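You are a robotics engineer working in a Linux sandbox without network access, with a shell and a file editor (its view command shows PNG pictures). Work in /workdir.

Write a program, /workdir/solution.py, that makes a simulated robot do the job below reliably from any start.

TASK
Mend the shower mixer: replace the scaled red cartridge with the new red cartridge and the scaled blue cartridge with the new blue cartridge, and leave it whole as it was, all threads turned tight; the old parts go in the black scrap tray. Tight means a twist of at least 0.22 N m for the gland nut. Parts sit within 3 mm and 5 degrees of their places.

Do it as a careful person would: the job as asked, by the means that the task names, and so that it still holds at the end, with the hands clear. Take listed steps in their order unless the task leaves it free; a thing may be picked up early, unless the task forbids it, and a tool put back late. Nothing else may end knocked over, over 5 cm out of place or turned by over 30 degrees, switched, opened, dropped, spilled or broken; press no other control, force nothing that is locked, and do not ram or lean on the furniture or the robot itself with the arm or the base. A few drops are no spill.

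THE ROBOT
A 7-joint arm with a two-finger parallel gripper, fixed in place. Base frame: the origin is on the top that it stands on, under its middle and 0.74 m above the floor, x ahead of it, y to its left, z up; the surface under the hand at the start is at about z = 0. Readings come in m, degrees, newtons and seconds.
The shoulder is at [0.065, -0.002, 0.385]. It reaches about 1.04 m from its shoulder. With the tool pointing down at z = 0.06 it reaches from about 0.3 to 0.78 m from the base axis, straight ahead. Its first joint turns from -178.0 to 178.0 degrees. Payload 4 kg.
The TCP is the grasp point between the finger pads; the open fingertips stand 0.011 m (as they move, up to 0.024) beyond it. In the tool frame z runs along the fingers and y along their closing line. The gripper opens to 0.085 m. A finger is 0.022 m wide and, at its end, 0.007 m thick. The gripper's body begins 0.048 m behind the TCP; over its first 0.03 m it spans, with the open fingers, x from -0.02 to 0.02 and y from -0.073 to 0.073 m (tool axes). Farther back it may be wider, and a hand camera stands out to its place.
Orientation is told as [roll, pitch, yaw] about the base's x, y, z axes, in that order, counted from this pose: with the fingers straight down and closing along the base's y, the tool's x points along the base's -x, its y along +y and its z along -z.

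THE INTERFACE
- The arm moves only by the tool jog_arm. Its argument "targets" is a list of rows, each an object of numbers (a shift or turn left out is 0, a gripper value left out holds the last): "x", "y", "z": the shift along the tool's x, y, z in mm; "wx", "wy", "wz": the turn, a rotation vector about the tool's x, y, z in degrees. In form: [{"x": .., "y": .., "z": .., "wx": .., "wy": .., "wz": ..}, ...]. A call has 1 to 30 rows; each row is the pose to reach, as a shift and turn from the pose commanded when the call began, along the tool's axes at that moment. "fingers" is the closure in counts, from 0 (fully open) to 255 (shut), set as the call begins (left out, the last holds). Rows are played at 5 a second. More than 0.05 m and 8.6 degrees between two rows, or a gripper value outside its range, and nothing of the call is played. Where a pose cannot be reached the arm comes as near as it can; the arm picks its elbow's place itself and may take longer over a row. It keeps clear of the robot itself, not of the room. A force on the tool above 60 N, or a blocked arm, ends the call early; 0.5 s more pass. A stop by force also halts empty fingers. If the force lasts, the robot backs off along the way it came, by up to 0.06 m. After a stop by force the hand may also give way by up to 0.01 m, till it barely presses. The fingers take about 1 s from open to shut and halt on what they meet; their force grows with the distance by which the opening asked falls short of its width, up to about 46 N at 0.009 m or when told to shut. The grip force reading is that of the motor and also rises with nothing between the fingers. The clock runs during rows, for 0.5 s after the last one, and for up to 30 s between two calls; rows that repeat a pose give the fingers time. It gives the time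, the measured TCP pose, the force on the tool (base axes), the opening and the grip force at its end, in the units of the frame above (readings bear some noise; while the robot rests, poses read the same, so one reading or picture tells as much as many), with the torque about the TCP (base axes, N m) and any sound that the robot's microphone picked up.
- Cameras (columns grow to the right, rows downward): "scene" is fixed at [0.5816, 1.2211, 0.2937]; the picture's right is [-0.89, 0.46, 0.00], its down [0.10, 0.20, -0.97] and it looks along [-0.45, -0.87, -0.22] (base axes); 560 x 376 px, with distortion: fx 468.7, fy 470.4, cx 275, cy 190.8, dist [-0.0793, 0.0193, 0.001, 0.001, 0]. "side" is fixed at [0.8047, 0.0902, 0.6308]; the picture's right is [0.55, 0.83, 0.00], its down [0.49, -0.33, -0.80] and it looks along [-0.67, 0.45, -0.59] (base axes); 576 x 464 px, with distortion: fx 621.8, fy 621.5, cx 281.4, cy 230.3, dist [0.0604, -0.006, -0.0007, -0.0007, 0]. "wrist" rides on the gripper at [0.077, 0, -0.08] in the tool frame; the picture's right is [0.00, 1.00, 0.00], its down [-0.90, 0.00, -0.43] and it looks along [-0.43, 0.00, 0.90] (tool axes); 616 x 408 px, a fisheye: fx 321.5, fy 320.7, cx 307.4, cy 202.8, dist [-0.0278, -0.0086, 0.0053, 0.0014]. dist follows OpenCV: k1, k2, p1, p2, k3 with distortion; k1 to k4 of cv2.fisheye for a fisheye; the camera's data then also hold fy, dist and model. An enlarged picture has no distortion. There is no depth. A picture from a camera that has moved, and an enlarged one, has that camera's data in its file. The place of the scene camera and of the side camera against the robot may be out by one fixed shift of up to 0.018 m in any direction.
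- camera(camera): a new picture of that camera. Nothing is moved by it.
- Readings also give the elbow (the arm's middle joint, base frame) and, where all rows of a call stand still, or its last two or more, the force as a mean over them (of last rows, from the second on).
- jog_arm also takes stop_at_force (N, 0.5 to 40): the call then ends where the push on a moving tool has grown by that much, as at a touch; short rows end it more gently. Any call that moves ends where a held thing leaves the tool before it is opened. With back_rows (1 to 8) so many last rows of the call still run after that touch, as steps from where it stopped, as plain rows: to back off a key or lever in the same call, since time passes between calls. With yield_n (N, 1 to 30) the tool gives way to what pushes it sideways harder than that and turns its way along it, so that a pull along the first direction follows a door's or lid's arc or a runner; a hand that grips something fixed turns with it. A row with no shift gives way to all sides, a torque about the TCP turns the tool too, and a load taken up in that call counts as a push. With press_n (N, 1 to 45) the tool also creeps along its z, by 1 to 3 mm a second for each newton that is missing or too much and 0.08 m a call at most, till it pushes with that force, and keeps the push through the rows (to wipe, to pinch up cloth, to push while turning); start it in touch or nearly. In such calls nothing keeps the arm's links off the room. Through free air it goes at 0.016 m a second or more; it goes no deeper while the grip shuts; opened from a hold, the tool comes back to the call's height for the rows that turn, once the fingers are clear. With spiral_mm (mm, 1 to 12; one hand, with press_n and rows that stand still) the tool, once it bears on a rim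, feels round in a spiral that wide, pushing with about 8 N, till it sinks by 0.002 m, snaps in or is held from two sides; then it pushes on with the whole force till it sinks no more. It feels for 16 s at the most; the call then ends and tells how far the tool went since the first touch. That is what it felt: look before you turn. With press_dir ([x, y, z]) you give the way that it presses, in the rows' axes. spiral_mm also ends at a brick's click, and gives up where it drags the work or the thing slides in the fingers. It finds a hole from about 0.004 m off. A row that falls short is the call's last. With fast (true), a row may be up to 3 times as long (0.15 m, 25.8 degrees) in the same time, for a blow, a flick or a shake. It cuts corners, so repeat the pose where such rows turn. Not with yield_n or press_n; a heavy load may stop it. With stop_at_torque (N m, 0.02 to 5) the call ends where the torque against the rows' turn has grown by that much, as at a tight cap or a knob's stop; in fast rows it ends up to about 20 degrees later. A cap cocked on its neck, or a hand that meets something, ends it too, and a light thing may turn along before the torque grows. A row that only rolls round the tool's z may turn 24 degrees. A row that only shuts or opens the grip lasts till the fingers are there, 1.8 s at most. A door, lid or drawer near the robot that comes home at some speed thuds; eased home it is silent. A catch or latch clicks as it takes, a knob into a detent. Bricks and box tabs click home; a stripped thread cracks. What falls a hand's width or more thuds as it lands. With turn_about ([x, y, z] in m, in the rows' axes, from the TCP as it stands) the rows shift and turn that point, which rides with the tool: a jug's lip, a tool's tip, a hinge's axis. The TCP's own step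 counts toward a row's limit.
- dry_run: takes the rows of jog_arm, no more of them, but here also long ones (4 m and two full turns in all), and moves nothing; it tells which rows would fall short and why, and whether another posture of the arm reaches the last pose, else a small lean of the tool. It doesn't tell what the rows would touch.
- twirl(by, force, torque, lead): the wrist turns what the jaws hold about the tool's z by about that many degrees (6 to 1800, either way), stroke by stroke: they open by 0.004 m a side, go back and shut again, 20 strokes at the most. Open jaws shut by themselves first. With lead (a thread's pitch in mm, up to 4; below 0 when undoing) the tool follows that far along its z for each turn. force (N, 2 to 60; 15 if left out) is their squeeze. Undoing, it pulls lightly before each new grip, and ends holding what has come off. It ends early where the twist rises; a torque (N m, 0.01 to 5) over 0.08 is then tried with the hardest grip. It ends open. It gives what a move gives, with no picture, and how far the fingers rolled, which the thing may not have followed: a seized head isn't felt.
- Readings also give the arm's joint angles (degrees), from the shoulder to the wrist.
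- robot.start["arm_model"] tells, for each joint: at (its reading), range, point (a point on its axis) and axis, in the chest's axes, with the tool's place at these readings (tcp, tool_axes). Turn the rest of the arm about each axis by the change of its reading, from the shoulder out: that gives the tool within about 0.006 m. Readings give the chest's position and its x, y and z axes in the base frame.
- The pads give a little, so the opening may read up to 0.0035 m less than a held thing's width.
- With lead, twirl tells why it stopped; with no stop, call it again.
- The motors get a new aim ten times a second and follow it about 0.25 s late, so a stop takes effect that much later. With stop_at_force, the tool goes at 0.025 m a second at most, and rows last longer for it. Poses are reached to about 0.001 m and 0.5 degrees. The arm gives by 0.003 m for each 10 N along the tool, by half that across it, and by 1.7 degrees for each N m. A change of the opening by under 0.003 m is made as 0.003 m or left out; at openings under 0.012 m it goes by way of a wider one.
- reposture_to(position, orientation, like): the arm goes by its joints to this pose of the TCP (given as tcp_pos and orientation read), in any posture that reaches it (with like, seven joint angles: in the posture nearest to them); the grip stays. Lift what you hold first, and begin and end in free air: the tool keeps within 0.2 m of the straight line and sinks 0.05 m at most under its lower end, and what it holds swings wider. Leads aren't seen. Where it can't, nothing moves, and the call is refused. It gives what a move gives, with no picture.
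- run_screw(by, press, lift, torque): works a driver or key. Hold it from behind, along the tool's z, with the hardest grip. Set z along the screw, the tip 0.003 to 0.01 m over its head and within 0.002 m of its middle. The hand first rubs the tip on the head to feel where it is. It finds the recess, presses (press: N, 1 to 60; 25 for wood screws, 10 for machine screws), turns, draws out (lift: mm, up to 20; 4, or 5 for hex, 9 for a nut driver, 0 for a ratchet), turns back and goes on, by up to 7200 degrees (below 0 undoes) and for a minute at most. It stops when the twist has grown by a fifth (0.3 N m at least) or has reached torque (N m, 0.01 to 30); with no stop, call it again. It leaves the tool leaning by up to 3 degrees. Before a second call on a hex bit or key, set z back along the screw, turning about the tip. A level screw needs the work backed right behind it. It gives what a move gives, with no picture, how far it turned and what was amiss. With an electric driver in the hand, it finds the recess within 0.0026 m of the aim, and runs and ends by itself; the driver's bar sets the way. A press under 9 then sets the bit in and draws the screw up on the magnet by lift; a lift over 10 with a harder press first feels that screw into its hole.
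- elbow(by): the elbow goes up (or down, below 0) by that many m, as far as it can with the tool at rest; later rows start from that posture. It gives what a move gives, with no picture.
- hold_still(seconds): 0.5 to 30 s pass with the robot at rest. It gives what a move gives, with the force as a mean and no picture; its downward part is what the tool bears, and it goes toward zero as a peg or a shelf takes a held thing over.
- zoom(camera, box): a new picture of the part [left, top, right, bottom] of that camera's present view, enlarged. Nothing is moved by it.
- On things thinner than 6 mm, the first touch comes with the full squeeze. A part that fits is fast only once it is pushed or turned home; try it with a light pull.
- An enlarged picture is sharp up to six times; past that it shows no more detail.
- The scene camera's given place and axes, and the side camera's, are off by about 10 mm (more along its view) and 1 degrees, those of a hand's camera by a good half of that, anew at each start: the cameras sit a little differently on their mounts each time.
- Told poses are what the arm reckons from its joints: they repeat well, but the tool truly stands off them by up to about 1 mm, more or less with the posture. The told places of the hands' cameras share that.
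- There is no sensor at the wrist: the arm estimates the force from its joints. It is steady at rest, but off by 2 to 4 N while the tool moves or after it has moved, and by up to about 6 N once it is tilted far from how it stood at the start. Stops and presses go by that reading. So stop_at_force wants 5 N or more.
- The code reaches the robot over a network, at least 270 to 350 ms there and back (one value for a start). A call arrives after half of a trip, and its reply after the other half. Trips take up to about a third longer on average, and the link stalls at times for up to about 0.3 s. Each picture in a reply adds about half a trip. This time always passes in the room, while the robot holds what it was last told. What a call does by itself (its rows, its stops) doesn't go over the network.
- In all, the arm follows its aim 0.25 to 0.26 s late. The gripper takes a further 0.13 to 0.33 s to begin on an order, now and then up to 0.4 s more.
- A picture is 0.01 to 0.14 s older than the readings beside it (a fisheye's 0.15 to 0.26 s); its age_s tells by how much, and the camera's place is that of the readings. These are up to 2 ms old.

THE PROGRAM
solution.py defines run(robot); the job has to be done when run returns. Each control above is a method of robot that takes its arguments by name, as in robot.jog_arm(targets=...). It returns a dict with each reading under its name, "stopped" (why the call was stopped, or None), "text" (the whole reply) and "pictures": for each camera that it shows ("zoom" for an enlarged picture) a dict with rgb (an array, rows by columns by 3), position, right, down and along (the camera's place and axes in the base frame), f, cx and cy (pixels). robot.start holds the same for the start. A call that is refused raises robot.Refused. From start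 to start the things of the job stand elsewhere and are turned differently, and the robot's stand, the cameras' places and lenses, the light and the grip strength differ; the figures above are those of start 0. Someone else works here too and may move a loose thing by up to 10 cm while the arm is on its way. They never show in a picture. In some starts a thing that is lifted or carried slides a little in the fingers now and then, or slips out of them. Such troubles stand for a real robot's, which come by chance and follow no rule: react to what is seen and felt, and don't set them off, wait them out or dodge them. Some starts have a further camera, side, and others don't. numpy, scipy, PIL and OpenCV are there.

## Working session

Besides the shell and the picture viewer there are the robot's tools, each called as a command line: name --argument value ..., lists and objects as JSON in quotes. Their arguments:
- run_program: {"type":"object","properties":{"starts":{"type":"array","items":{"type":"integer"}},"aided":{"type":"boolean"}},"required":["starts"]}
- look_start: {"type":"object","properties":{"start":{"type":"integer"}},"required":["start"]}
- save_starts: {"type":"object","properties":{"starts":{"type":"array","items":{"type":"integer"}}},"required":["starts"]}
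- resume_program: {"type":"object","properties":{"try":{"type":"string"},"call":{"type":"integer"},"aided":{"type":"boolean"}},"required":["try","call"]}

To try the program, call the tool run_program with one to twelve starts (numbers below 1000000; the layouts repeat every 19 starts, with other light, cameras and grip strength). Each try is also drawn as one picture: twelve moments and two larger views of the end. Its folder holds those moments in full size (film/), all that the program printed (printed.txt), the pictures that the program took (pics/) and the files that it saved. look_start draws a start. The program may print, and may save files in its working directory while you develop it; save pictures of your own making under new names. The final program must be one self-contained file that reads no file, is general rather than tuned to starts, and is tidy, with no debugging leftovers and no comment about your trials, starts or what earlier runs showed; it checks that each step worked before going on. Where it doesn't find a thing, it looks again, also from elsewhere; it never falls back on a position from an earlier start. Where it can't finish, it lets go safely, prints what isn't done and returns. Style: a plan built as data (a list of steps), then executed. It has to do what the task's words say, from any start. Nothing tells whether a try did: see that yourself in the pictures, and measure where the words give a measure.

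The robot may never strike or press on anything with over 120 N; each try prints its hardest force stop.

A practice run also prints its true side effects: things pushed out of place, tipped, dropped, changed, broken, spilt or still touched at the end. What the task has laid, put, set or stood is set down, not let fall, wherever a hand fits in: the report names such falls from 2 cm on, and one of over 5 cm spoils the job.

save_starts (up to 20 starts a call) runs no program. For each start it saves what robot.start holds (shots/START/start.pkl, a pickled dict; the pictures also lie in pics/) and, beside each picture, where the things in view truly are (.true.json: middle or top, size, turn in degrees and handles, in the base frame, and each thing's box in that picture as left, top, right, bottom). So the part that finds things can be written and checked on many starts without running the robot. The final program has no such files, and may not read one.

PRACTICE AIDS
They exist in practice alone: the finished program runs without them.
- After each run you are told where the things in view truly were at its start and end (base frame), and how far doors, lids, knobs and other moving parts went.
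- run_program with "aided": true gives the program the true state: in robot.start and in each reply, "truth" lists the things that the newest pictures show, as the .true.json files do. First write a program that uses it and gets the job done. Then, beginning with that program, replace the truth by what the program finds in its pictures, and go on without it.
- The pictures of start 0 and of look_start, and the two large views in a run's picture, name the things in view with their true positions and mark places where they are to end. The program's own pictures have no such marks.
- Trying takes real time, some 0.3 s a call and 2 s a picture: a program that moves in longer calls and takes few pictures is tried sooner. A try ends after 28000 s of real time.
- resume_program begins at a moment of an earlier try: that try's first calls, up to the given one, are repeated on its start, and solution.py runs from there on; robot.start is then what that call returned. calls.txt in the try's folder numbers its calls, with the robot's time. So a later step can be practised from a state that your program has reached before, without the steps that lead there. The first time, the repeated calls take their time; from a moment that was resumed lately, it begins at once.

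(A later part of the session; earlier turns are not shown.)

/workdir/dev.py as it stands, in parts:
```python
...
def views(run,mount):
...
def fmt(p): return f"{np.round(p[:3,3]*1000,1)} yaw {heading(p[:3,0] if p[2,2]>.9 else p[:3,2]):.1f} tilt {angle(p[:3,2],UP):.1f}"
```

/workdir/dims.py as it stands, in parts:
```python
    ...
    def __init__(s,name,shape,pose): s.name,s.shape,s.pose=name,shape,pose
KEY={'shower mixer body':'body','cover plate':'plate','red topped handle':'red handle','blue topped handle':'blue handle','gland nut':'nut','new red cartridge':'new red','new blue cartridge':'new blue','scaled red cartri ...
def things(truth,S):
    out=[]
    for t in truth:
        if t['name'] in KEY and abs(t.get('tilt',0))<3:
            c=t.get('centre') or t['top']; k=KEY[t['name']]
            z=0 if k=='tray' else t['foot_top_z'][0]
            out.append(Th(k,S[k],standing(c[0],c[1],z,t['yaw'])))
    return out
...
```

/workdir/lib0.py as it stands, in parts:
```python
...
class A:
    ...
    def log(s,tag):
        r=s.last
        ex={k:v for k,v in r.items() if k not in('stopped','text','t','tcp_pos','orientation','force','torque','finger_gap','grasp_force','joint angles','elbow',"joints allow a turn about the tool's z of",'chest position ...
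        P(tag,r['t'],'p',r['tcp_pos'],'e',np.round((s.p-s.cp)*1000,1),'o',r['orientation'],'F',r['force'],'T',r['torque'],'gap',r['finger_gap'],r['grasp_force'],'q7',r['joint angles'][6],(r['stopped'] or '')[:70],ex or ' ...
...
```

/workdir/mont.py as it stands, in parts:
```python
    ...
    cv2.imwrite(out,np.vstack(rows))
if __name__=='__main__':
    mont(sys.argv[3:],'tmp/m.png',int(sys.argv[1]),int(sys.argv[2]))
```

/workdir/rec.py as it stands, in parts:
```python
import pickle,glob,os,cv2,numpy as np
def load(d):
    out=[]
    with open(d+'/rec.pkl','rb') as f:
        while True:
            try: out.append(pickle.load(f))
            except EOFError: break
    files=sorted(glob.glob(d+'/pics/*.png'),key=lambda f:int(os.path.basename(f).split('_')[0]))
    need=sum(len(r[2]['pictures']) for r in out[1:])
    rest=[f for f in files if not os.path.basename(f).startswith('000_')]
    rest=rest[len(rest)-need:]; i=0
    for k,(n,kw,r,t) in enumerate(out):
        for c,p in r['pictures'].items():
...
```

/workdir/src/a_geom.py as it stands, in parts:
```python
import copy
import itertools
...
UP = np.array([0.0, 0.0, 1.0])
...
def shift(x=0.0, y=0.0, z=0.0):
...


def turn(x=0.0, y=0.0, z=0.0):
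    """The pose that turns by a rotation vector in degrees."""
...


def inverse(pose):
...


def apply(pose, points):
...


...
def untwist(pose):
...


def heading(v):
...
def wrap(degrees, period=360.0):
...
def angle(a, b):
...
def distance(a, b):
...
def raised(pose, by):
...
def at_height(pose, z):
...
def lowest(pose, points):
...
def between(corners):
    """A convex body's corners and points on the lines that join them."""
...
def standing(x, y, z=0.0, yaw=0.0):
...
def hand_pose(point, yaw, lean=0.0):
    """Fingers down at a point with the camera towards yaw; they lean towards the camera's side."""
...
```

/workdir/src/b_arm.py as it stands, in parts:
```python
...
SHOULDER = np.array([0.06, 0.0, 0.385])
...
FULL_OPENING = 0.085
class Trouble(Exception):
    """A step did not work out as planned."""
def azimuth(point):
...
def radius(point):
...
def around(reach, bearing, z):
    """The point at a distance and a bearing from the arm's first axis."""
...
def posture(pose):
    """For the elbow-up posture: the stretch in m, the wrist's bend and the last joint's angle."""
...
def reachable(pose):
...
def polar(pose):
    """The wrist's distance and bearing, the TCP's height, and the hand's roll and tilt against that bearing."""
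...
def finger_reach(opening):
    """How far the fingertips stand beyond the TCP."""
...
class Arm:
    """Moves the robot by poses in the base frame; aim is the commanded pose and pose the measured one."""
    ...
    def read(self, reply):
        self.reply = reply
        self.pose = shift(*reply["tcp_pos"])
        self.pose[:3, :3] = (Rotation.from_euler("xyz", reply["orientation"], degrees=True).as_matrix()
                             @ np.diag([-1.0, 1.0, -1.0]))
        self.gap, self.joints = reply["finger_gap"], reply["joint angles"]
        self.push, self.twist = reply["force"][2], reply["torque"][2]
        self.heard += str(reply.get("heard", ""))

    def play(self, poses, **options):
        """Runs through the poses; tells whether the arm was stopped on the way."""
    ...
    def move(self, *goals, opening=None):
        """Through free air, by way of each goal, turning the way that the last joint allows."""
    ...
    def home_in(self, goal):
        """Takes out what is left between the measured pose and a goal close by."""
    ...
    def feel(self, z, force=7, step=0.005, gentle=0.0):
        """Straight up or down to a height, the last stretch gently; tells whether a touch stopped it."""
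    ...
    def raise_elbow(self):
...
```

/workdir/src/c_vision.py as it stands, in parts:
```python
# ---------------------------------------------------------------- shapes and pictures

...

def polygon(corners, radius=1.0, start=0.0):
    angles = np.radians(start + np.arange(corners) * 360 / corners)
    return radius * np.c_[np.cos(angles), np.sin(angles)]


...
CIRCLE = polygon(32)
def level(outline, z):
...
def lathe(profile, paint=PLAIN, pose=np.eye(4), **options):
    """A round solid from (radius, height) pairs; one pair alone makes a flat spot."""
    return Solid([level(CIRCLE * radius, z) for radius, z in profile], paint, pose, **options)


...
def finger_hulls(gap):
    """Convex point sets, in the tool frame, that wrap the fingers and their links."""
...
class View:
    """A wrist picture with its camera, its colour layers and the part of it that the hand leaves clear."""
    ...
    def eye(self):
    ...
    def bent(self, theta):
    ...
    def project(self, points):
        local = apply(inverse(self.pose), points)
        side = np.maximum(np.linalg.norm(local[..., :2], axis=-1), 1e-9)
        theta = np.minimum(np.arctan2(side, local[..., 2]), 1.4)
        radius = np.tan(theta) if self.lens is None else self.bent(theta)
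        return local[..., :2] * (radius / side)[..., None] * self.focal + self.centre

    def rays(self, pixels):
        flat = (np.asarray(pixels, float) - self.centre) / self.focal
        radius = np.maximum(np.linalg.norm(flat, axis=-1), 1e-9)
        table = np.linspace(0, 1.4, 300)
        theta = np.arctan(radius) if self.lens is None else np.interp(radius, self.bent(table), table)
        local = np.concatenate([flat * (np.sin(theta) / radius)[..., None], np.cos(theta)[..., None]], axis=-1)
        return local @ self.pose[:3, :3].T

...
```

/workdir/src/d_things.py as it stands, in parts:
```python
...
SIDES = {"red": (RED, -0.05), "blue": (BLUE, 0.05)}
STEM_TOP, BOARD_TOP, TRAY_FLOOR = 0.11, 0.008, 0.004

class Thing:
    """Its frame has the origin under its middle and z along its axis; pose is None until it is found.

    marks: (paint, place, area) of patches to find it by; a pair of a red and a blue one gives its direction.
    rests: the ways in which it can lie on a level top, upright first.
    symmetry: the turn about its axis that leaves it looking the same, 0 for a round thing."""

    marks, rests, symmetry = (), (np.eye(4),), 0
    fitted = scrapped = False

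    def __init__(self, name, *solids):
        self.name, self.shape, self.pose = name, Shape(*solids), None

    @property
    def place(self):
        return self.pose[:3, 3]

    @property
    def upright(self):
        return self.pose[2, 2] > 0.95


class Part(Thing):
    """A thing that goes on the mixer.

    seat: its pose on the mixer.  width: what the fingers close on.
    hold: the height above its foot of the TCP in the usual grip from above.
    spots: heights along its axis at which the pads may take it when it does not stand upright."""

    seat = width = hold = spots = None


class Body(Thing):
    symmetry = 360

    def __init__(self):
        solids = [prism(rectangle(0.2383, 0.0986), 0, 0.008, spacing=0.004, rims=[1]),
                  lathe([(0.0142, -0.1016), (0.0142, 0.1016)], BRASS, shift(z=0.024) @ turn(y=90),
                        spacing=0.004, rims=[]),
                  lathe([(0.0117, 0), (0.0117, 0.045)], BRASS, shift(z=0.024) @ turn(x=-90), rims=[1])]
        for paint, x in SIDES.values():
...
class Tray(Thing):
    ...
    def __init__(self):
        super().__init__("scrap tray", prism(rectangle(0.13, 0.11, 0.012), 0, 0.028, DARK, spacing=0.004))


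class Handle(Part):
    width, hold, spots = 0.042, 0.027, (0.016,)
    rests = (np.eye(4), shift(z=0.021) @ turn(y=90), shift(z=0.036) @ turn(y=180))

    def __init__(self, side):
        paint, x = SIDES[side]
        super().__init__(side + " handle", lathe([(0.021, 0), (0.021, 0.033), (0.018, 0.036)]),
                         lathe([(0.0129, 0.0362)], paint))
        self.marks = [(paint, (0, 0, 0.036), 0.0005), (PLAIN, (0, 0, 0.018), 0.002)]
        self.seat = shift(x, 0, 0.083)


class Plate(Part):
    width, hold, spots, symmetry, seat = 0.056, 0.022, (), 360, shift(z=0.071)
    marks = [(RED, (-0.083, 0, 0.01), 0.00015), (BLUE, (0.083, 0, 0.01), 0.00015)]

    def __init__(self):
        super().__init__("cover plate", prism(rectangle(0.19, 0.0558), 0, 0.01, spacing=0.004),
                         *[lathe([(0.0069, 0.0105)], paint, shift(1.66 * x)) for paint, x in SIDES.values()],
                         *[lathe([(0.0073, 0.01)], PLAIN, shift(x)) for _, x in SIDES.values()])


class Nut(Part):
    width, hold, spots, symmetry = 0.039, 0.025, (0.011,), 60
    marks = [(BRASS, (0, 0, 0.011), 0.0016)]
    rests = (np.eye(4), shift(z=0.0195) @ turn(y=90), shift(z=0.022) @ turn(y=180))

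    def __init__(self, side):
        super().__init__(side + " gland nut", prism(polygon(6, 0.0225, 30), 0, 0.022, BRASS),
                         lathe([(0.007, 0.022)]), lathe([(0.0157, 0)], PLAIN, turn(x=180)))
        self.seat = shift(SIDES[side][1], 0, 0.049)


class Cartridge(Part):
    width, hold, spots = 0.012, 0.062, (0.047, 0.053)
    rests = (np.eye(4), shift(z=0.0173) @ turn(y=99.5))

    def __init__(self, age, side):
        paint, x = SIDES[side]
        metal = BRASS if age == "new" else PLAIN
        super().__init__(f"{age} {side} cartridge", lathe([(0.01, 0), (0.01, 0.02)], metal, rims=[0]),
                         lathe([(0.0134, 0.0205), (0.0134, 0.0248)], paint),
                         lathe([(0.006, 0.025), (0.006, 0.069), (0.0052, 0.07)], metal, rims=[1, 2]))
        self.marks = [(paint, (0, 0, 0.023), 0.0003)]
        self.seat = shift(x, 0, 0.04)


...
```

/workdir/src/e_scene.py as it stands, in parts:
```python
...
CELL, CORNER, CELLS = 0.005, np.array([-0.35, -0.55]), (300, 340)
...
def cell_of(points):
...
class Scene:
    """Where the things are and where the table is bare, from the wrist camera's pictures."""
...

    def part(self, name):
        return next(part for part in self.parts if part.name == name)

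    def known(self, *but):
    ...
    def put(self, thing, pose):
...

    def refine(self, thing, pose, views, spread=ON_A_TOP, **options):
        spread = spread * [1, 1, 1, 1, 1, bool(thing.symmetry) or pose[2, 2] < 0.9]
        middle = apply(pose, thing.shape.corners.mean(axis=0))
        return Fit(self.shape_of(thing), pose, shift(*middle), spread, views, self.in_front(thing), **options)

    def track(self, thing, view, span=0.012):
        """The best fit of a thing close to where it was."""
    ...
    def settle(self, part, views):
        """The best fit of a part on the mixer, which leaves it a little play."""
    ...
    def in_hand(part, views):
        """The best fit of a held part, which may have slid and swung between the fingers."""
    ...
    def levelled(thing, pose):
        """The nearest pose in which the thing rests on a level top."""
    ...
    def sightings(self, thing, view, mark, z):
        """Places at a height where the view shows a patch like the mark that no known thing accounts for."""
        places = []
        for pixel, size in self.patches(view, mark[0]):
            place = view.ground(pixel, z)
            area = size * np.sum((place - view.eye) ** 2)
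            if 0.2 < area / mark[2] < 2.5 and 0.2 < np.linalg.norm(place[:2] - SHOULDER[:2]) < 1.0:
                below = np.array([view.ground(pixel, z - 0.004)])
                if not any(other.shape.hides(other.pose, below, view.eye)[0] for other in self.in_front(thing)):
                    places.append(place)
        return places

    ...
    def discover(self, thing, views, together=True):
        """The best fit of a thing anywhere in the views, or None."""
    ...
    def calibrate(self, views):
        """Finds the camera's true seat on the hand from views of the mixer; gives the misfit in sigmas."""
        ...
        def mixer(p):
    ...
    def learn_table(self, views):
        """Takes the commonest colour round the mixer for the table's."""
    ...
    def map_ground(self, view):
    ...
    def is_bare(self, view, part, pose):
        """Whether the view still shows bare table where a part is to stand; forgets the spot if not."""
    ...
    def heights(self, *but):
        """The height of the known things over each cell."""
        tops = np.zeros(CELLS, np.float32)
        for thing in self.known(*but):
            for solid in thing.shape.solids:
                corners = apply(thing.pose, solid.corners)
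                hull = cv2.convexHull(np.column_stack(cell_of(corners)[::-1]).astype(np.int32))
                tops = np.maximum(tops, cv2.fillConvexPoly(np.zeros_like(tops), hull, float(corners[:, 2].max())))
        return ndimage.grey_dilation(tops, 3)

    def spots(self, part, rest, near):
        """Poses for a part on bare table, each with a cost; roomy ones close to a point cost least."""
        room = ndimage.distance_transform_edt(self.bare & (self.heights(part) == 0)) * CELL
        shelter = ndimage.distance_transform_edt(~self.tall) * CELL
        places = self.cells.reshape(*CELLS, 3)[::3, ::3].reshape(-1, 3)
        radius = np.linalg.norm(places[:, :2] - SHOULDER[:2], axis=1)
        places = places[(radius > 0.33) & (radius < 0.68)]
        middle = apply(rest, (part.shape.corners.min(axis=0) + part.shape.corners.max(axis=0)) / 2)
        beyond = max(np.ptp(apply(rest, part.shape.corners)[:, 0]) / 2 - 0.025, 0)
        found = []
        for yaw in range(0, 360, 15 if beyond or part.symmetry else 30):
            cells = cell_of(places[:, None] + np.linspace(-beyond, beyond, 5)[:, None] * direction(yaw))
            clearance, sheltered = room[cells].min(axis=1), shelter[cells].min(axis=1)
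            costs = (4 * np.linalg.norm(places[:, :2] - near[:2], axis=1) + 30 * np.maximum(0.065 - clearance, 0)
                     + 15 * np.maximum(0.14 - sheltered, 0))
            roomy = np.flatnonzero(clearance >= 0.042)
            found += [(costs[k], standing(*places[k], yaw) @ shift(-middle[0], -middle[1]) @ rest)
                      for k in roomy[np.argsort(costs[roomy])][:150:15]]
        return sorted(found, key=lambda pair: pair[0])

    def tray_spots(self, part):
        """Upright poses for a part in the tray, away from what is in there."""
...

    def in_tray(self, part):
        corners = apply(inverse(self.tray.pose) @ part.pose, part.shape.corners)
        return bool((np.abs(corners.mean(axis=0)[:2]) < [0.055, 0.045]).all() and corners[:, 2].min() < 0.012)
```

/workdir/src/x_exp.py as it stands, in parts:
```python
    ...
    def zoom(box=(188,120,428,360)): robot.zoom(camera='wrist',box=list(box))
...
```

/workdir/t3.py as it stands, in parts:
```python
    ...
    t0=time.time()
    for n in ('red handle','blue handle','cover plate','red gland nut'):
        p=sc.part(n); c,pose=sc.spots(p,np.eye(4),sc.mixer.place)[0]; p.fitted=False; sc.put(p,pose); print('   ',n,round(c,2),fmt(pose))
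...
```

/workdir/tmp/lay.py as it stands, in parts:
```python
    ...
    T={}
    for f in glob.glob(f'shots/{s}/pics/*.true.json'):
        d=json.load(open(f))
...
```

```bash
cd /workdir && python3 - <<'E'
s=open('src/d_things.py').read()
s=s.replace('''    seat: its pose on the mixer.  width: what the fingers close on.
    hold: the height above its foot of the TCP in the usual grip from above.
    spots: heights along its axis at which the pads may take it when it does not stand upright."""

    seat = width = hold = spots = None
''','''    seat: its pose on the mixer.
    entry, stop: how far above the seat it can first meet the mixer, and where it comes to rest by itself.
    width: what the fingers close on.
    facings: the directions from which they can do so.
    hold: the height above its foot of the TCP in the usual grip from above.
    waist: the place along its axis for the pads when it does not stand upright.
    lean: how far the hand may lean while it takes the part off the mixer or puts it on."""

    seat = entry = width = hold = waist = None
    stop, facings, lean = 0.0, range(0, 360, 15), 8

    @property
    def opening(self):
        return min(self.width + 0.03, FULL_OPENING)
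''')
s=s.replace("width, hold, spots = 0.042, 0.027, (0.016,)","width, hold, waist, entry, stop = 0.042, 0.027, 0.016, 0.027, 0.006")
s=s.replace("width, hold, spots, symmetry, seat = 0.056, 0.022, (), 360, shift(z=0.071)","width, hold, entry, facings, symmetry, seat = 0.056, 0.022, 0.039, (0, 180), 360, shift(z=0.071)")
s=s.replace('''class Nut(Part):
    width, hold, spots, symmetry = 0.039, 0.025, (0.011,), 60
''','''class Nut(Part):
    """wound: by how many degrees it is screwed on."""

    width, hold, waist, entry, stop = 0.039, 0.025, 0.011, 0.045, 0.006
    facings, symmetry, wound = range(30, 360, 60), 60, 1230
''')
s=s.replace("width, hold, spots = 0.012, 0.062, (0.047, 0.053)","width, hold, waist, entry, lean = 0.012, 0.062, 0.048, 0.02, 36")
s=s.replace("STEM_TOP, BOARD_TOP, TRAY_FLOOR = 0.11, 0.008, 0.004","BOARD_TOP, TRAY_FLOOR, PITCH = 0.008, 0.004, 0.002")
s=s.replace("    fitted = scrapped = False\n","    fitted = scrapped = False\n    last_seen = around(0.55, 40, 0)\n")
open('src/d_things.py','w').write(s)

s=open('src/e_scene.py').read()
s=s.replace('''    def part(self, name):
        return next(part for part in self.parts if part.name == name)
''','''    def named(self, name):
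        return next(thing for thing in [self.mixer, self.tray] + self.parts if thing.name == name)
''')
s=s.replace('''                tops = np.maximum(tops, cv2.fillConvexPoly(np.zeros_like(tops), hull, float(corners[:, 2].max())))
''','''                drawn = cv2.drawContours(np.zeros_like(tops), [hull], 0, float(corners[:, 2].max()),
                                         1 if thing is self.tray else cv2.FILLED)
                tops = np.maximum(tops, drawn)
''')
s=s.replace("0.2 < np.linalg.norm(place[:2] - SHOULDER[:2]) < 1.0","0.2 < radius(place) < 1.0")
s=s.replace('''        radius = np.linalg.norm(places[:, :2] - SHOULDER[:2], axis=1)
        places = places[(radius > 0.33) & (radius < 0.68)]
''','''        reach = np.linalg.norm(places[:, :2] - SHOULDER[:2], axis=1)
        places = places[(reach > 0.35) & (reach < 0.68)]
''')
s=s.replace('''        room = ndimage.distance_transform_edt(self.bare & (self.heights(part) == 0)) * CELL
''','''        room = ndimage.distance_transform_edt(self.bare & ~ndimage.binary_fill_holes(self.heights(part) > 0)) * CELL
''')
s=s.replace('''    def refine(self''','''    def forget(self, thing):
        if thing.pose is not None:
            thing.last_seen = thing.place
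        if thing is not self.mixer:
            thing.pose, thing.fitted, thing.scrapped = None, False, False

    def refine(self''')
s=s.replace('''    def in_tray(self''','''    def seats(self, part):
        """The poses in which a part may sit on the mixer."""
        yaws = range(0, 360, 15) if isinstance(part, (Nut, Cartridge)) else [0]
        return [(0, self.mixer.pose @ part.seat @ turn(z=yaw)) for yaw in yaws]

    def stopovers(self, part):
        """Spots on the way for a part that needs a new grip: upright ones, else ones where it lies crosswise."""
        near = around(0.5, azimuth(part.place), 0)
        found = self.spots(part, part.rests[0], near)
        for rest in part.rests[1:2] if not part.upright else ():
            found += [(cost + 10, pose) for cost, pose in self.spots(part, rest, near) if 0.4 < radius(pose[:3, 3]) < 0.6
                      and abs(wrap(heading(pose[:3, 2]) - azimuth(pose[:3, 3]) - 90, 180)) < 25]
        return found

    def in_tray(self''')
open('src/e_scene.py','w').write(s)
s=open('src/c_vision.py').read()
s=s.replace("def polygon(corners, radius=1.0","def polygon(corners, size=1.0").replace("return radius * np.c_[np.cos","return size * np.c_[np.cos")
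s=s.replace("level(CIRCLE * radius, z) for radius, z in profile","level(CIRCLE * r, z) for r, z in profile")
s=s.replace('''        radius = np.tan(theta) if self.lens is None else self.bent(theta)
        return local[..., :2] * (radius / side)''','''        out = np.tan(theta) if self.lens is None else self.bent(theta)
        return local[..., :2] * (out / side)''')
s=s.replace('''        radius = np.maximum(np.linalg.norm(flat, axis=-1), 1e-9)''','''        out = np.maximum(np.linalg.norm(flat, axis=-1), 1e-9)''')
s=s.replace("np.arctan(radius) if self.lens is None else np.interp(radius,","np.arctan(out) if self.lens is None else np.interp(out,").replace("(np.sin(theta) / radius)","(np.sin(theta) / out)")
open('src/c_vision.py','w').write(s)
E
grep -n radius src/c_vision.py
cat > src/f_grips.py <<'E'
# ---------------------------------------------------------------- grips and places

CRUISE, LEAFLET_TOP = 0.145, 0.28
HAND_BLOCKS = [((-0.038, 0.038), (-0.042, 0.042), (-0.1, -0.06)), ((-0.065, 0.045), (-0.045, 0.045), (-0.16, -0.088)),
               ((0.04, 0.1), (-0.035, 0.035), (-0.17, -0.072)), ((-0.05, 0.05), (-0.05, 0.05), (-0.33, -0.15))]


def hand_cloud(opening):
    """Points all over the hand, in the tool frame."""
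    bodies = finger_hulls(opening) + [np.array(list(itertools.product(*block))) for block in HAND_BLOCKS]
    return np.unique(np.vstack([between(body) for body in bodies]).round(4), axis=0)


class Planner:
    """Chooses how to take a part and where to put it, so that the arm reaches and the hand has room."""

    def __init__(self, scene, part):
        self.part, self.tall = part, scene.tall
        self.floor = np.maximum(scene.heights(part), BOARD_TOP * scene.wooden)
        self.cloud = hand_cloud(part.opening) + [0, 0, finger_reach(part.width) - finger_reach(part.opening)]

    def grasps(self):
        """Poses of the hand on the part, each with the part's pose in that hand."""
        part = self.part
        foot = lowest(part.pose, part.shape.corners)
        if part.upright:
            sides = [(part.pose, heading(part.pose[:3, 0]) + facing) for facing in part.facings]
            leans, height, depth = range(-30, 31, 10), part.hold, 0
        else:
            spins = range(0, 360, part.symmetry or 15) if part.pose[2, 2] < -0.9 else [0]
            poses = [part.pose @ turn(z=spin) for spin in spins]
            sides = [(pose, heading(pose[:3, 1]) + facing) for pose in poses for facing in (-90, 90)]
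            leans, height, depth = (-30, -15, 0, 15, 30, 45, 50, 55, 60), part.waist, 0.01
        for (pose, yaw), lean in itertools.product(sides, leans):
            hand = hand_pose(apply(pose, (0, 0, height)), yaw, lean) @ shift(z=-depth)
            tips = [(x, 0, finger_reach(part.width)) for x in (-0.012, 0.012)]
            hand = raised(hand, max(0, foot + 0.0022 - lowest(hand, tips)))
            yield hand, inverse(hand) @ pose

    def cost(self, hand, pose):
        """What speaks against this pose of the hand with the part at that pose; infinite where it can't be."""
        lean = angle(hand[:3, 2], -UP)
        on_mixer = pose[2, 2] > 0.9 and pose[2, 3] > 0.03
        if abs(hand[2, 1]) > 0.1 or lean > (self.part.lean if on_mixer else 62) or not reachable(hand):
            return np.inf
        points = apply(hand, self.cloud)
        cells = cell_of(points)
        high = raised(hand, CRUISE - lowest(pose, self.part.shape.corners))
        if (points[:, 2] < self.floor[cells] + 0.0005).any() or not reachable(high):
            return np.inf
        stretch, bend, roll = posture(hand)
        by_leaflet = np.mean(self.tall[cells] & (points[:, 2] < LEAFLET_TOP))
        return (lean * (0.02 if hand[2, 0] >= 0 else 0.035) + 0.3 * (roll / 150) ** 2 + 20 * max(stretch - 0.69, 0)
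                + 0.04 * max(28 - bend, 0) + (by_leaflet > 0) + 20 * by_leaflet)

    @staticmethod
    def detour(start, end):
        return 0.003 * abs(posture(start)[2] - posture(end)[2]) + distance(start, at_height(end, start[2, 3]))

    def place(self, grip, targets, start, bound=np.inf):
        """The least cost of bringing the part to one of the targets in this grip, and the hand's pose for it."""
        best, back = (bound, None), inverse(grip)
        for price, pose in targets:
            if price >= best[0]:
                break
            cost = price + self.cost(pose @ back, pose)
            if cost < best[0]:
                best = min(best, (cost + self.detour(start, pose @ back), pose @ back), key=lambda pair: pair[0])
        return best

    def take(self, targets, start, roll=None):
        """The best grasp that brings the part to one of the targets, if need be close to a roll; or None."""
        options = []
        for hand, grip in self.grasps():
            wish = self.detour(start, hand) if roll is None else 0.01 * abs(posture(hand)[2] - roll)
            options.append((self.cost(hand, hand @ grip) + wish, hand, grip))
        bound, best = np.inf, None
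        for cost, hand, grip in sorted(options, key=lambda option: option[0]):
            if cost < bound:
                rest, end = self.place(grip, targets, hand, bound - cost) if targets is not None else (0, hand)
                if end is not None:
                    bound, best = cost + rest, (hand, grip)
        return best


E
cat > src/g_job.py <<'E'
# ---------------------------------------------------------------- the job

ROLL_LIMIT, TIGHT = 150, 0.3
SURVEY = [(0.57, bearing, 22) for bearing in (80, 54, 27, 0)]
FARTHER = [(0.72, bearing, 35) for bearing in (85, 62, 38, 14, -10)] + [(0.42, bearing, 0) for bearing in (80, 50, 20, -10)]


def vantage(reach, bearing, lean):
    return hand_pose(around(reach, bearing, 0.36), bearing, lean)


class Job:
    """The steps of the plan; each one looks before it acts and raises Trouble unless it has worked."""

    def __init__(self, robot):
        self.robot, self.arm, self.scene = robot, Arm(robot), Scene()
        self.held = self.grip = None
        self.overview, self.idle_twists = [], []

    # ------------------------------------------------------------ looking

    def look(self):
        if self.held:
            self.held.pose = self.arm.pose @ self.grip
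        picture = self.robot.camera(camera="wrist")["pictures"]["wrist"]
        return View(picture, self.arm.pose, self.arm.gap, self.scene.mount)

    def look_closer(self, view, *things):
        """The view and, where they fill only a small part of it, an enlarged one of some things."""
        pixels = view.project(np.vstack([apply(thing.pose, thing.shape.corners) for thing in things]))
        size = np.array(view.clear.shape[::-1])
        low, high = np.clip(pixels.min(axis=0) - 20, 0, size), np.clip(pixels.max(axis=0) + 20, 0, size)
        if not 40 < (high - low).min() <= (high - low).max() < 0.75 * size.min():
            return [view]
        picture = self.robot.zoom(camera="wrist", box=[int(edge) for edge in (*low, *high)])["pictures"]["zoom"]
        return [view, View(picture, view.hand, view.gap, self.scene.mount)]

    def spot(self, thing, view):
        """Takes a thing's pose from a view; tells whether the view shows it."""
        fit = None if thing.pose is None else self.scene.track(thing, view)
        if not (fit and fit.good):
            fit = self.scene.discover(thing, [view])
        if fit and fit.good:
            self.scene.put(thing, fit.pose)
        return bool(fit and fit.good)

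    def hunt(self, thing):
        """Looks for a thing from high up, first near the place where it was."""
        self.scene.forget(thing)
        for pose in sorted((vantage(*place) for place in SURVEY + FARTHER),
                           key=lambda pose: np.linalg.norm((pose[:3, 3] - thing.last_seen)[:2])):
            self.travel(pose, None if self.held else FULL_OPENING)
            if self.spot(thing, self.look()):
                return
        raise Trouble(f"the {thing.name} is nowhere in sight")

    def locate(self, thing, view):
        """Takes a thing's pose from a view, else hunts for it; tells whether the view was enough."""
        carrier = self.scene.mixer if thing.fitted else thing
        if not self.spot(carrier, view):
            self.hunt(carrier)
            return False
        if thing.fitted:
            fit = self.scene.settle(thing, [view])
            if not fit.good:
                raise Trouble(f"the {thing.name} does not show on the mixer")
            thing.pose = fit.pose
        return True

    def check_grip(self, views):
        """Takes from the views how the held part sits in the fingers now."""
        fit = self.scene.in_hand(self.held, views)
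        if fit.good:
            self.held.pose, self.grip = fit.pose, inverse(views[0].hand) @ fit.pose

    # ------------------------------------------------------------ moving

    def aloft(self, hand):
        """The hand's pose, raised so that neither it nor its load can touch the things on the table."""
        low = lowest(hand, hand_cloud(0.04))
        if self.held:
            low = min(low, lowest(hand @ self.grip, self.held.shape.corners))
        return raised(hand, max(0, CRUISE - low))

    def travel(self, goal, opening=None):
        start, end = self.aloft(self.arm.aim), goal
        while end[2, 3] < start[2, 3] - 0.05 and reachable(raised(end, 0.03)):
            end = raised(end, 0.03)
        self.arm.move(start, end, goal, opening=opening)
        self.arm.raise_elbow()

    def approach(self, choose, observe, offset=np.eye(4), opening=None):
        """Hovers over the hand's pose that is chosen, until a look from there leaves the choice as it is."""
        seen_from = None
        for _ in range(7):
            hand, grip = choose()
            hover = self.aloft(hand)
            lookout = at_height(hover @ offset, hover[2, 3])
            if seen_from is not None and distance(seen_from, lookout) < 0.015 and angle(seen_from[:3, 0], hand[:3, 0]) < 40:
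                self.arm.move(hover)
                self.arm.home_in(hover)
                return hand, grip
            self.travel(lookout, opening)
            seen_from = self.arm.aim if observe(self.look(), hand @ grip) else None
        raise Trouble("the scene keeps changing")

    def close_on(self, part):
        self.arm.grip(0)
        if not part.width - 0.004 < self.arm.gap < part.width + 0.008:
            raise Trouble(f"the fingers missed the {part.name}")

    def let_go(self):
        part, self.held = self.held, None
        self.arm.grip(min(self.arm.gap + 0.02, FULL_OPENING))
        self.arm.move(self.aloft(self.arm.aim))
        self.arm.grip(FULL_OPENING)

    def grasp(self, part, targets, roll=None):
        """Closes the fingers on a part in a way that suits one of the targets, else a stopover."""
        def choose():
            planner = Planner(self.scene, part)
            choice = (planner.take(targets(), self.arm.aim, roll)
                      or planner.take(self.scene.stopovers(part), self.arm.aim, roll))
            if not choice:
                raise Trouble(f"there is no way to take the {part.name}")
            return choice

        if part.pose is None:
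            self.hunt(part)
        hand, grip = self.approach(choose, lambda view, _: self.locate(part, view), opening=part.opening)
        if self.arm.feel(hand[2, 3], gentle=0.004) and self.arm.pose[2, 3] > hand[2, 3] + 0.002:
            raise Trouble(f"something is in the way of the {part.name}")
        x, _, z = (inverse(self.arm.pose) @ hand)[:3, 3]
        self.close_on(part)
        self.grip = shift(x, 0, z) @ grip

    def pick_up(self, part, targets):
        threaded = isinstance(part, Nut) and part.fitted
        self.grasp(part, targets, -ROLL_LIMIT if threaded else None)
        if threaded:
            self.work_loose(part)
        start, seated = self.arm.aim[2, 3], part.fitted
        self.held, part.fitted, part.scrapped = part, False, False
        top = self.aloft(self.arm.aim)[2, 3] if seated else start + 0.02
        if self.arm.feel(top, force=40 if seated and isinstance(part, Handle) else 15):
            if self.arm.gap > part.width - 0.004:
                self.arm.feel(start)
                self.held, part.fitted = None, seated
            raise Trouble(f"the {part.name} did not come along")

    def bring(self, part, targets):
        """Gets a part into the hand in a grip that suits one of the targets."""
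        for _ in range(4):
            if self.held is not part:
                self.pick_up(part, targets)
            if Planner(self.scene, part).place(self.grip, targets(), self.arm.aim)[1] is not None:
                return
            self.set_down(lambda: self.scene.stopovers(part))
        raise Trouble(f"no grip on the {part.name} suits its place")

    def carry(self, targets, observe, offset=np.eye(4)):
        """Hovers with the held part over one of the targets; gives the hand's pose that puts it there."""
        def choose():
            hand = Planner(self.scene, self.held).place(self.grip, targets(), self.arm.aim)[1]
            if hand is None:
                raise Trouble(f"the {self.held.name} can't be put down in this grip")
            return hand, self.grip

        return self.approach(choose, observe, offset)[0]

    def set_down(self, targets, into=None):
        """Stands the held part on the table or into the tray, and sees that it is there."""
        part = self.held

        def observe(view, pose):
            self.check_grip([view])
            return self.locate(into, view) if into else self.scene.is_bare(view, part, pose)

        hand = self.carry(targets, observe)
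        self.arm.feel(hand[2, 3] - 0.003, gentle=0.008)
        if self.arm.gap < part.width - 0.004:
            raise Trouble(f"the {part.name} slipped")
        if self.arm.pose[2, 3] > hand[2, 3] + 0.007:
            self.scene.bare[cell_of((hand @ self.grip)[:3, 3])] = False
            raise Trouble(f"something is under the {part.name}")
        part.pose = self.scene.levelled(part, self.arm.pose @ self.grip)
        self.let_go()
        self.locate(part, self.look())

    def insert(self, part):
        """Lowers the held part onto its seat, as far as it goes by itself."""
        def observe(view, _):
            if not self.locate(self.scene.mixer, view):
                return False
            self.check_grip(self.look_closer(view, part))
            return True

        offset = shift(y=0.07) if isinstance(part, Plate) else shift(x=-0.03)
        hand = self.carry(lambda: self.scene.seats(part), observe, offset)
        if self.arm.feel(hand[2, 3] + part.entry + 0.004):
            raise Trouble(f"the {part.name} met something above its seat")
        self.arm.home_in(raised(hand, part.entry + 0.004))
        for tries_left in (2, 1, 0):
            self.arm.feel(hand[2, 3] + part.stop - 0.003, step=0.003, gentle=0.012)
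            if self.arm.gap < part.width - 0.004:
                raise Trouble(f"the {part.name} slipped")
            if self.arm.pose[2, 3] < hand[2, 3] + part.stop + 0.0025:
                return hand
            if tries_left:
                self.arm.play([self.arm.aim] * 2, press_n=8, spiral_mm=2, press_dir=list(-self.arm.aim[2, :3]))
        raise Trouble(f"the {part.name} does not go on")

    def press_home(self, part, hand):
        """Pushes a handle down in small steps until it snaps onto its stem."""
        self.arm.heard = ""
        while "snap" not in self.arm.heard and self.arm.push < 45 and self.arm.aim[2, 3] > hand[2, 3] - 0.022:
            self.arm.play([raised(self.arm.aim, -0.0025)])
        snapped = "snap" in self.arm.heard or self.arm.pose[2, 3] < hand[2, 3] + 0.0015
        self.arm.play([at_height(self.arm.aim, self.arm.pose[2, 3])])
        if not snapped:
            raise Trouble(f"the {part.name} did not snap on")

    def stroke(self, nut, degrees, torque):
        """Turns the gripped nut clockwise by up to so much, with a new grip where the wrist has run out.

        Tells whether the twist has stopped it."""
        sense = np.sign(degrees)
        room = ROLL_LIMIT + sense * polar(self.arm.aim)[3]
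        if room < 20:
            back = 60 * ((2 * ROLL_LIMIT + 10 - room) // 60)
            self.arm.grip(nut.width + 0.017)
            if self.arm.roll(-sense * back, step=22):
                raise Trouble(self.arm.reply["stopped"])
            self.close_on(nut)
            room += back
        self.idle_twists.append(self.arm.twist)
        before = polar(self.arm.aim)[3]
        lead = PITCH if sense < 0 or nut.pose[2, 3] > nut.seat[2, 3] - 0.0005 else 0
        stopped = self.arm.roll(sense * min(abs(degrees), room), lead, 10 if sense > 0 and nut.wound > 700 else 15,
                                stop_at_torque=torque)
        nut.wound += before - polar(self.arm.aim)[3]
        nut.pose = self.arm.aim @ self.grip
        if not stopped:
            self.idle_twists.append(self.arm.twist)
        return stopped

    def work_loose(self, nut):
        """Unscrews the gripped nut until a light pull lifts it."""
        for _ in range(12):
            if nut.wound > 1:
                self.stroke(nut, -nut.wound, 0.7)
                continue
            start = self.arm.aim[2, 3]
            if not self.arm.feel(start + 0.006, step=0.002):
                return
            self.arm.play([at_height(self.arm.aim, start)])
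            nut.wound = 180
        raise Trouble(f"the {nut.name} does not come off")

    def pull_tight(self):
        """Turns on in small steps; tells whether the twist then shows the nut to be tight."""
        idle, twists = np.median(self.idle_twists), []
        for _ in range(10):
            self.arm.roll(1.5)
            twists.append(self.arm.twist - idle)
            if len(twists) > 1 and min(twists[-2:]) >= TIGHT:
                return True
        return np.mean(twists[-5:]) >= 0.8 * TIGHT

    def recover(self):
        """Takes stock after a mishap and gets the hand clear of the work."""
        self.arm.read(self.robot.hold_still(seconds=0.5))
        part = self.held
        slipped = part is not None and self.arm.gap < part.width - 0.004
        if slipped:
            part.pose, self.held = self.arm.pose @ self.grip, None
            self.scene.forget(part)
        if not self.held and self.arm.gap > 0.005 and self.arm.reply["grasp_force"] > 10:
            self.arm.grip(min(self.arm.gap + 0.017, FULL_OPENING))
        top = self.aloft(self.arm.aim)[2, 3]
        if top > self.arm.aim[2, 3] + 0.002:
            self.arm.feel(top, force=15)

    # ------------------------------------------------------------ the steps

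    def survey(self, mixer):
        """Finds the mixer, learns from it how the camera sits, and maps the table."""
        self.arm.move(at_height(self.arm.aim, 0.38), opening=FULL_OPENING)
        self.overview = []
        for place in SURVEY if azimuth(self.arm.aim[:3, 3]) > 40 else SURVEY[::-1]:
            self.travel(vantage(*place))
            self.overview.append(self.look())
        fit = self.scene.discover(mixer, self.overview, together=False)
        if fit and fit.good:
            self.scene.put(mixer, fit.pose)
        else:
            self.hunt(mixer)
        for roll in (-110, 0, 110):
            self.travel(hand_pose(mixer.place + 0.17 * UP, azimuth(mixer.place) + roll))
            self.overview.append(self.look())
        self.scene.calibrate(self.overview)
        if self.scene.calibrate(self.overview) > 1.5:
            raise Trouble("the views of the mixer do not agree")
        self.scene.learn_table(self.overview)

    def find(self, thing):
        fit = self.scene.discover(thing, self.overview)
        if fit and fit.good:
            self.scene.put(thing, fit.pose)
        else:
            self.hunt(thing)

    def map_table(self, _):
        for view in self.overview:
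            self.scene.map_ground(view)

    def remove(self, part):
        """Takes a part off the mixer and stands it on the table."""
        def targets():
            return self.scene.spots(part, part.rests[0], self.scene.mixer.place)

        if part.fitted or part.pose is None or self.held is part:
            self.bring(part, targets)
            self.set_down(targets)

    def scrap(self, part):
        def targets():
            return self.scene.tray_spots(part)

        self.bring(part, targets)
        self.set_down(targets, self.scene.tray)
        part.scrapped = self.scene.in_tray(part)
        if not part.scrapped:
            raise Trouble(f"the {part.name} is not in the tray")

    def fit(self, part):
        if not part.fitted:
            self.bring(part, lambda: self.scene.seats(part))
            hand = self.insert(part)
            if isinstance(part, Handle):
                self.press_home(part, hand)
            if isinstance(part, Nut):
                hand, part.wound = raised(hand, part.stop), 0
            part.pose, part.fitted = hand @ self.grip, True
            self.let_go()
        self.locate(part, self.look())

    def tighten(self, nut):
        self.grasp(nut, lambda: None, ROLL_LIMIT)
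        self.idle_twists = [self.arm.twist]
        while not (self.stroke(nut, 360, TIGHT) and self.pull_tight()):
            if nut.wound > 2200:
                raise Trouble(f"the {nut.name} does not come tight")
        self.let_go()
        self.locate(nut, self.look())

    def inspect(self, mixer):
        self.travel(hand_pose(mixer.place + 0.17 * UP, azimuth(mixer.place)), FULL_OPENING)
        view = self.look()
        for part in self.scene.parts:
            if isinstance(part, (Handle, Plate)):
                self.locate(part, view)

    def attempt(self, action, name):
        """Does a step, with a few new tries after a mishap; tells whether it is done."""
        for _ in range(5):
            try:
                getattr(self, action)(self.scene.named(name))
                return True
            except (Trouble, self.robot.Refused) as trouble:
                print(f"{action} {name}: {trouble}")
            with contextlib.suppress(Trouble, self.robot.Refused):
                self.recover()
        return False

    def withdraw(self):
        """Puts down what is in the hand and takes the hand up and away."""
        for _ in range(3):
            with contextlib.suppress(Trouble, self.robot.Refused):
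                self.recover()
                if self.held:
                    self.set_down(lambda: self.scene.stopovers(self.held))
                self.travel(vantage(0.5, np.clip(azimuth(self.arm.aim[:3, 3]), 0, 80), 0), FULL_OPENING)
                return


PLAN = [
    ("survey", "mixer"),
    ("find", "scrap tray"),
    ("find", "new red cartridge"),
    ("find", "new blue cartridge"),
    ("map_table", "mixer"),
    ("remove", "red handle"),
    ("remove", "blue handle"),
    ("remove", "cover plate"),
    ("remove", "red gland nut"),
    ("scrap", "scaled red cartridge"),
    ("fit", "new red cartridge"),
    ("fit", "red gland nut"),
    ("tighten", "red gland nut"),
    ("remove", "blue gland nut"),
    ("scrap", "scaled blue cartridge"),
    ("fit", "new blue cartridge"),
    ("fit", "blue gland nut"),
    ("tighten", "blue gland nut"),
    ("fit", "cover plate"),
    ("fit", "red handle"),
    ("fit", "blue handle"),
    ("inspect", "mixer"),
]


def run(robot):
    job = Job(robot)
    left = list(PLAN)
    while left and job.attempt(*left[0]):
        left.pop(0)
    job.withdraw()
    print("Not done: " + "; ".join(" ".join(step) for step in left) if left else "The mixer is mended.")
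E
sed -i 's/^import copy$/import contextlib\nimport copy/' src/a_geom.py; python3 -c "import dev"
```

```text
71:    """A round solid from (radius, height) pairs; one pair alone makes a flat spot."""
```

```bash
cd /workdir && cat > mock.py <<'E'
import sys,json,types
from dev import *
def layout(s):
    T={}
    for f in glob.glob(f'shots/{s}/pics/*.true.json'):
        d=json.load(open(f))
        for t in (d if isinstance(d,list) else d.get('things',d)): T[t['name']]=t
    return T
import pickle
class Fake:
    class Refused(Exception): pass
    def __init__(s,n,drop=0,seed=0):
        s.rng=np.random.default_rng(seed); s.drop=drop
        st=pickle.load(open(f'shots/{n}/start.pkl','rb')); s.start=st; a=Arm(s); s.pose=a.pose.copy(); s.gap=.085; s.t=0; s.calls=0; s.pics=0
        T={}
        for k in (n,n+19,n+38):
            if glob.glob(f'shots/{k}'): T.update(layout(k))
        s.T=T; s.w=w=Scene(); m=T['shower mixer body']; w.put(w.mixer,standing(*m['centre'][:2],0,m['yaw']))
        t=T['black scrap tray']; w.put(w.tray,standing(*t['top'][:2],0,t['yaw']))
        for c in ('new red cartridge','new blue cartridge'):
            t=T[c]; p=w.named(c)
            p.pose=standing(*t['centre'][:2],t['centre'][2]-.035) if t['tilt']<10 else standing(*t['centre'][:2],0,s.rng.uniform(0,360))@shift(-.035)@p.rests[1]
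        for p in w.parts:
            if isinstance(p,Nut): p.wound=1150; p.pose=p.pose@turn(z=s.rng.uniform(0,60))
        s.held=None; s.q7=st['joint angles'][6]; s.tz=0; s.fz=0; s.worst=[9,9,0]; s.dl=s.q7+wrap(polar(s.pose)[3]-s.q7)
    def reply(s,stopped=None,heard=''):
        R=s.pose[:3,:3]@np.diag([-1.,1,-1])
        return dict(tcp_pos=s.pose[:3,3].round(4),orientation=Rotation.from_matrix(R).as_euler('xyz',degrees=True).round(1),finger_gap=s.gap,grasp_force=45*bool(s.held),force=[0,0,s.fz],torque=[0,0,s.tz],stopped=stopped,text='',heard=heard,**{'joint angles':[0]*6+[s.q7]})
    def hold_still(s,seconds): return s.reply()
    def elbow(s,by): return s.reply()
    def support(s,p):
        seat=s.w.mixer.pose@p.seat
        if np.linalg.norm((seat-p.pose)[:2,3])<.003: return seat[2,3]+(p.stop if isinstance(p,Nut) else 0),True
        if (np.abs(apply(inverse(s.w.tray.pose),p.place)[:2])<.05).all(): return .004,False
        return 0,False
    def jog_arm(s,targets,fingers=None,fast=False,stop_at_force=None,stop_at_torque=None,**k):
        s.calls+=1; s.t+=.9; assert 1<=len(targets)<=30; heard=''
        if fingers is not None:
            want=.085*(1-fingers/255)
            if want>s.gap: 
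                if s.held:
                    p=s.held; z,seat=s.support(p); h=lowest(p.pose,p.shape.corners)-z
                    if h>.002: print('   released',p.name,'from',round(h,4))
                    p.fitted=seat
                s.held=None; s.gap=want
            elif not s.held:
                s.gap=want
                for p in s.w.parts:
                    c=apply(inverse(s.pose)@p.pose,[(0,0,z) for z in np.linspace(0,p.shape.corners[:,2].max(),20)])
                    if want<p.width and ((np.abs(c[:,0])<.011)&(np.abs(c[:,1])<.005)&(c[:,2]<.022)&(c[:,2]>-.01)).any():
                        if not s.held or p.width>s.held.width: s.held=p
                if s.held: s.gap=s.held.width; s.g=inverse(s.pose)@s.held.pose
            if targets==[{}]: s.t+=.7
        start=getattr(s,'cmd',s.pose); prev=start
        for r in targets:
            P=start@shift(*[r.get(a,0)/1000 for a in 'xyz'])@turn(*[r.get(a,0) for a in('wx','wy','wz')])
            d=untwist(inverse(prev)@P); rot=np.linalg.norm(d[3:]); pure=np.linalg.norm(d[3:5])<.01
            assert np.linalg.norm(d[:3])<(.15 if fast else .05) and rot<(25.8 if fast else 24 if pure else 8.6),(d,fast)
            s.t+=max(.2,np.linalg.norm(d[:3])/.025 if stop_at_force else 0); prev=P
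            st,b,ro=posture(P); s.dl+=wrap(polar(P)[3]-s.dl)
            if s.calls>3:
                s.worst=[min(s.worst[0],round(.735-st,3)),min(s.worst[1],round(b)),max(s.worst[2],round(abs(ro)),round(abs(s.dl)))]
            s.q7=s.dl+wrap(ro-s.dl); s.pose=s.cmd=P; s.fz=0
            p=s.held
            if p:
                p.pose=P@s.g
                if isinstance(p,Nut) and p.fitted and (p.wound>0 or d[5]>1):
                    p.wound+=d[5]; s.tz=max(0,p.wound-1147)*.09
                    if stop_at_torque and d[5]>0 and s.tz>stop_at_torque: 
                        back=p.wound-1145; p.wound=1145; s.pose=s.cmd=P@turn(z=-back); s.tz=0; return s.reply('torque')
                    continue
                z,seat=s.support(p); h=lowest(p.pose,p.shape.corners)-z
                if h>.004: p.fitted=False
                if h<0:
                    s.pose=raised(P,-h); p.pose=s.pose@s.g; s.fz=-h*2400
                    if isinstance(p,Handle) and seat and s.fz>20: heard='snap'
                    if stop_at_force and s.fz>stop_at_force: s.cmd=s.pose; return s.reply('force')
                if fast and s.rng.random()<s.drop:
                    rest=p.rests[s.rng.integers(len(p.rests))]
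                    while True:
                        q=p.place[:2]+s.rng.normal(0,.1,2)
                        if all(np.linalg.norm(q-o.place[:2])>(.16 if o is s.w.mixer or isinstance(o,(Plate,Tray)) or isinstance(p,Plate) else .08) for o in s.w.known(p)) and .3<radius(q)<.8 and -15<azimuth(q)<88: break
                    p.pose=standing(*q,0,s.rng.uniform(0,360))@rest; s.held=None; s.gap=0; print('   DROP',p.name,fmt(p.pose),round(radius(q),2),round(azimuth(q))); return s.reply('slipped')
            if fast:
                pts=apply(P,hand_cloud(s.gap)[::5]) 
                if pts[:,2].min()<.125 and abs(d[0])+abs(d[1])>.01 and np.linalg.norm((P-start)[:2,3])>.02: print('   low',round(pts[:,2].min(),3))
        return s.reply(heard=heard)
class F:
    good=True; score=1
    def __init__(s,p): s.pose=p.copy()
def play(n,drop=0,seed=0):
    r=Fake(n,drop,seed); w=r.w
    def look(j):
        r.pics+=1; r.t+=.6
        if j.held: j.held.pose=j.arm.pose@j.grip
        return types.SimpleNamespace(hand=j.arm.pose)
    Job.look=look; Job.look_closer=lambda j,v,*a:[v]
    def true(t):
        p=w.named(t.name).pose
        return F(p)
    Scene.track=lambda s,t,v:true(t); Scene.discover=lambda s,t,v,**k:true(t); Scene.settle=lambda s,t,v:true(t); Scene.in_hand=lambda s,t,v:true(t)
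    Scene.calibrate=lambda s,v:0; Scene.learn_table=lambda s,v:0; Scene.is_bare=lambda *a:True
    def mg(s,v):
        c=s.cells.reshape(*CELLS,3); m=w.mixer.pose; l=apply(inverse(m),c); s.bare=(l[...,1]>-.2)&(l[...,1]<.2)&(np.abs(l[...,0])<.5)
        L=r.T.get('mixer leaflet')
        if L: s.tall=np.linalg.norm(c[...,:2]-L['centre'][:2],axis=2)<.12; s.bare&=~s.tall
    Scene.map_ground=mg
    sd=Job.set_down
    def set_down(j,*a,**k):
        p=j.held; sd(j,*a,**k)
        if V or not p.upright: print('     down',p.name,fmt(p.pose),'lean',round(angle(j.arm.aim[:3,2],-UP)))
    Job.set_down=set_down
    t0=time.time(); run(r); Job.set_down=sd
    print(n,'t',round(r.t),'calls',r.calls,'pics',r.pics,'cpu',round(time.time()-t0),'worst',r.worst,[p.name for p in w.parts if p.fitted!=(not p.name.startswith('scaled'))])
V=False
if __name__=='__main__':
    V='v' in sys.argv[1]; drop=float(sys.argv[2])
    for n in sys.argv[3:]: play(int(n)%19,drop,int(n))
E
timeout 550 python3 mock.py v 0 0 3
```

```text
     down red handle [312.5 592.5   0. ] yaw 90.0 tilt 0.0 lean 0
     down blue handle [372.5 382.5   0. ] yaw 90.0 tilt 0.0 lean 0
     down cover plate [402.5 262.5   0. ] yaw 60.0 tilt 0.0 lean 0
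     down red gland nut [357.5 517.5   0. ] yaw -60.0 tilt 0.0 lean 0
     down scaled red cartridge [277.1 734.4   4. ] yaw 150.0 tilt 0.0 lean 10
     down blue gland nut [357.5 517.5   0. ] yaw -90.0 tilt 0.0 lean 0
     down scaled blue cartridge [260.9 781.6   4. ] yaw 150.0 tilt 0.0 lean 20
The mixer is mended.
0 t 751 calls 277 pics 54 cpu 10 worst [np.float64(0.01), 9, 150] []
     down red handle [357.5 517.5   0. ] yaw 60.0 tilt 0.0 lean 0
     down blue handle [342.5 427.5   0. ] yaw 60.0 tilt 0.0 lean 0
     down cover plate [117.5 562.5   0. ] yaw 75.0 tilt 0.0 lean 0
     down red gland nut [297.5 337.5   0. ] yaw -120.0 tilt 0.0 lean 0
     down scaled red cartridge [231.  768.7   4. ] yaw 135.0 tilt 0.0 lean 20
     down blue gland nut [297.5 337.5   0. ] yaw -90.0 tilt 0.0 lean 0
     down scaled blue cartridge [248.9 815.3   4. ] yaw 135.0 tilt 0.0 lean 30
fit new blue cartridge: there is no way to take the new blue cartridge
fit new blue cartridge: there is no way to take the new blue cartridge
fit new blue cartridge: there is no way to take the new blue cartridge
fit new blue cartridge: there is no way to take the new blue cartridge
fit new blue cartridge: there is no way to take the new blue cartridge
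Not done: fit new blue cartridge; fit blue gland nut; tighten blue gland nut; fit cover plate; fit red handle; fit blue handle; inspect mixer
3 t 515 calls 182 pics 36 cpu 7 worst [np.float64(0.039), 9, 154] ['cover plate', 'red handle', 'blue handle', 'blue gland nut', 'new blue cartridge']
```

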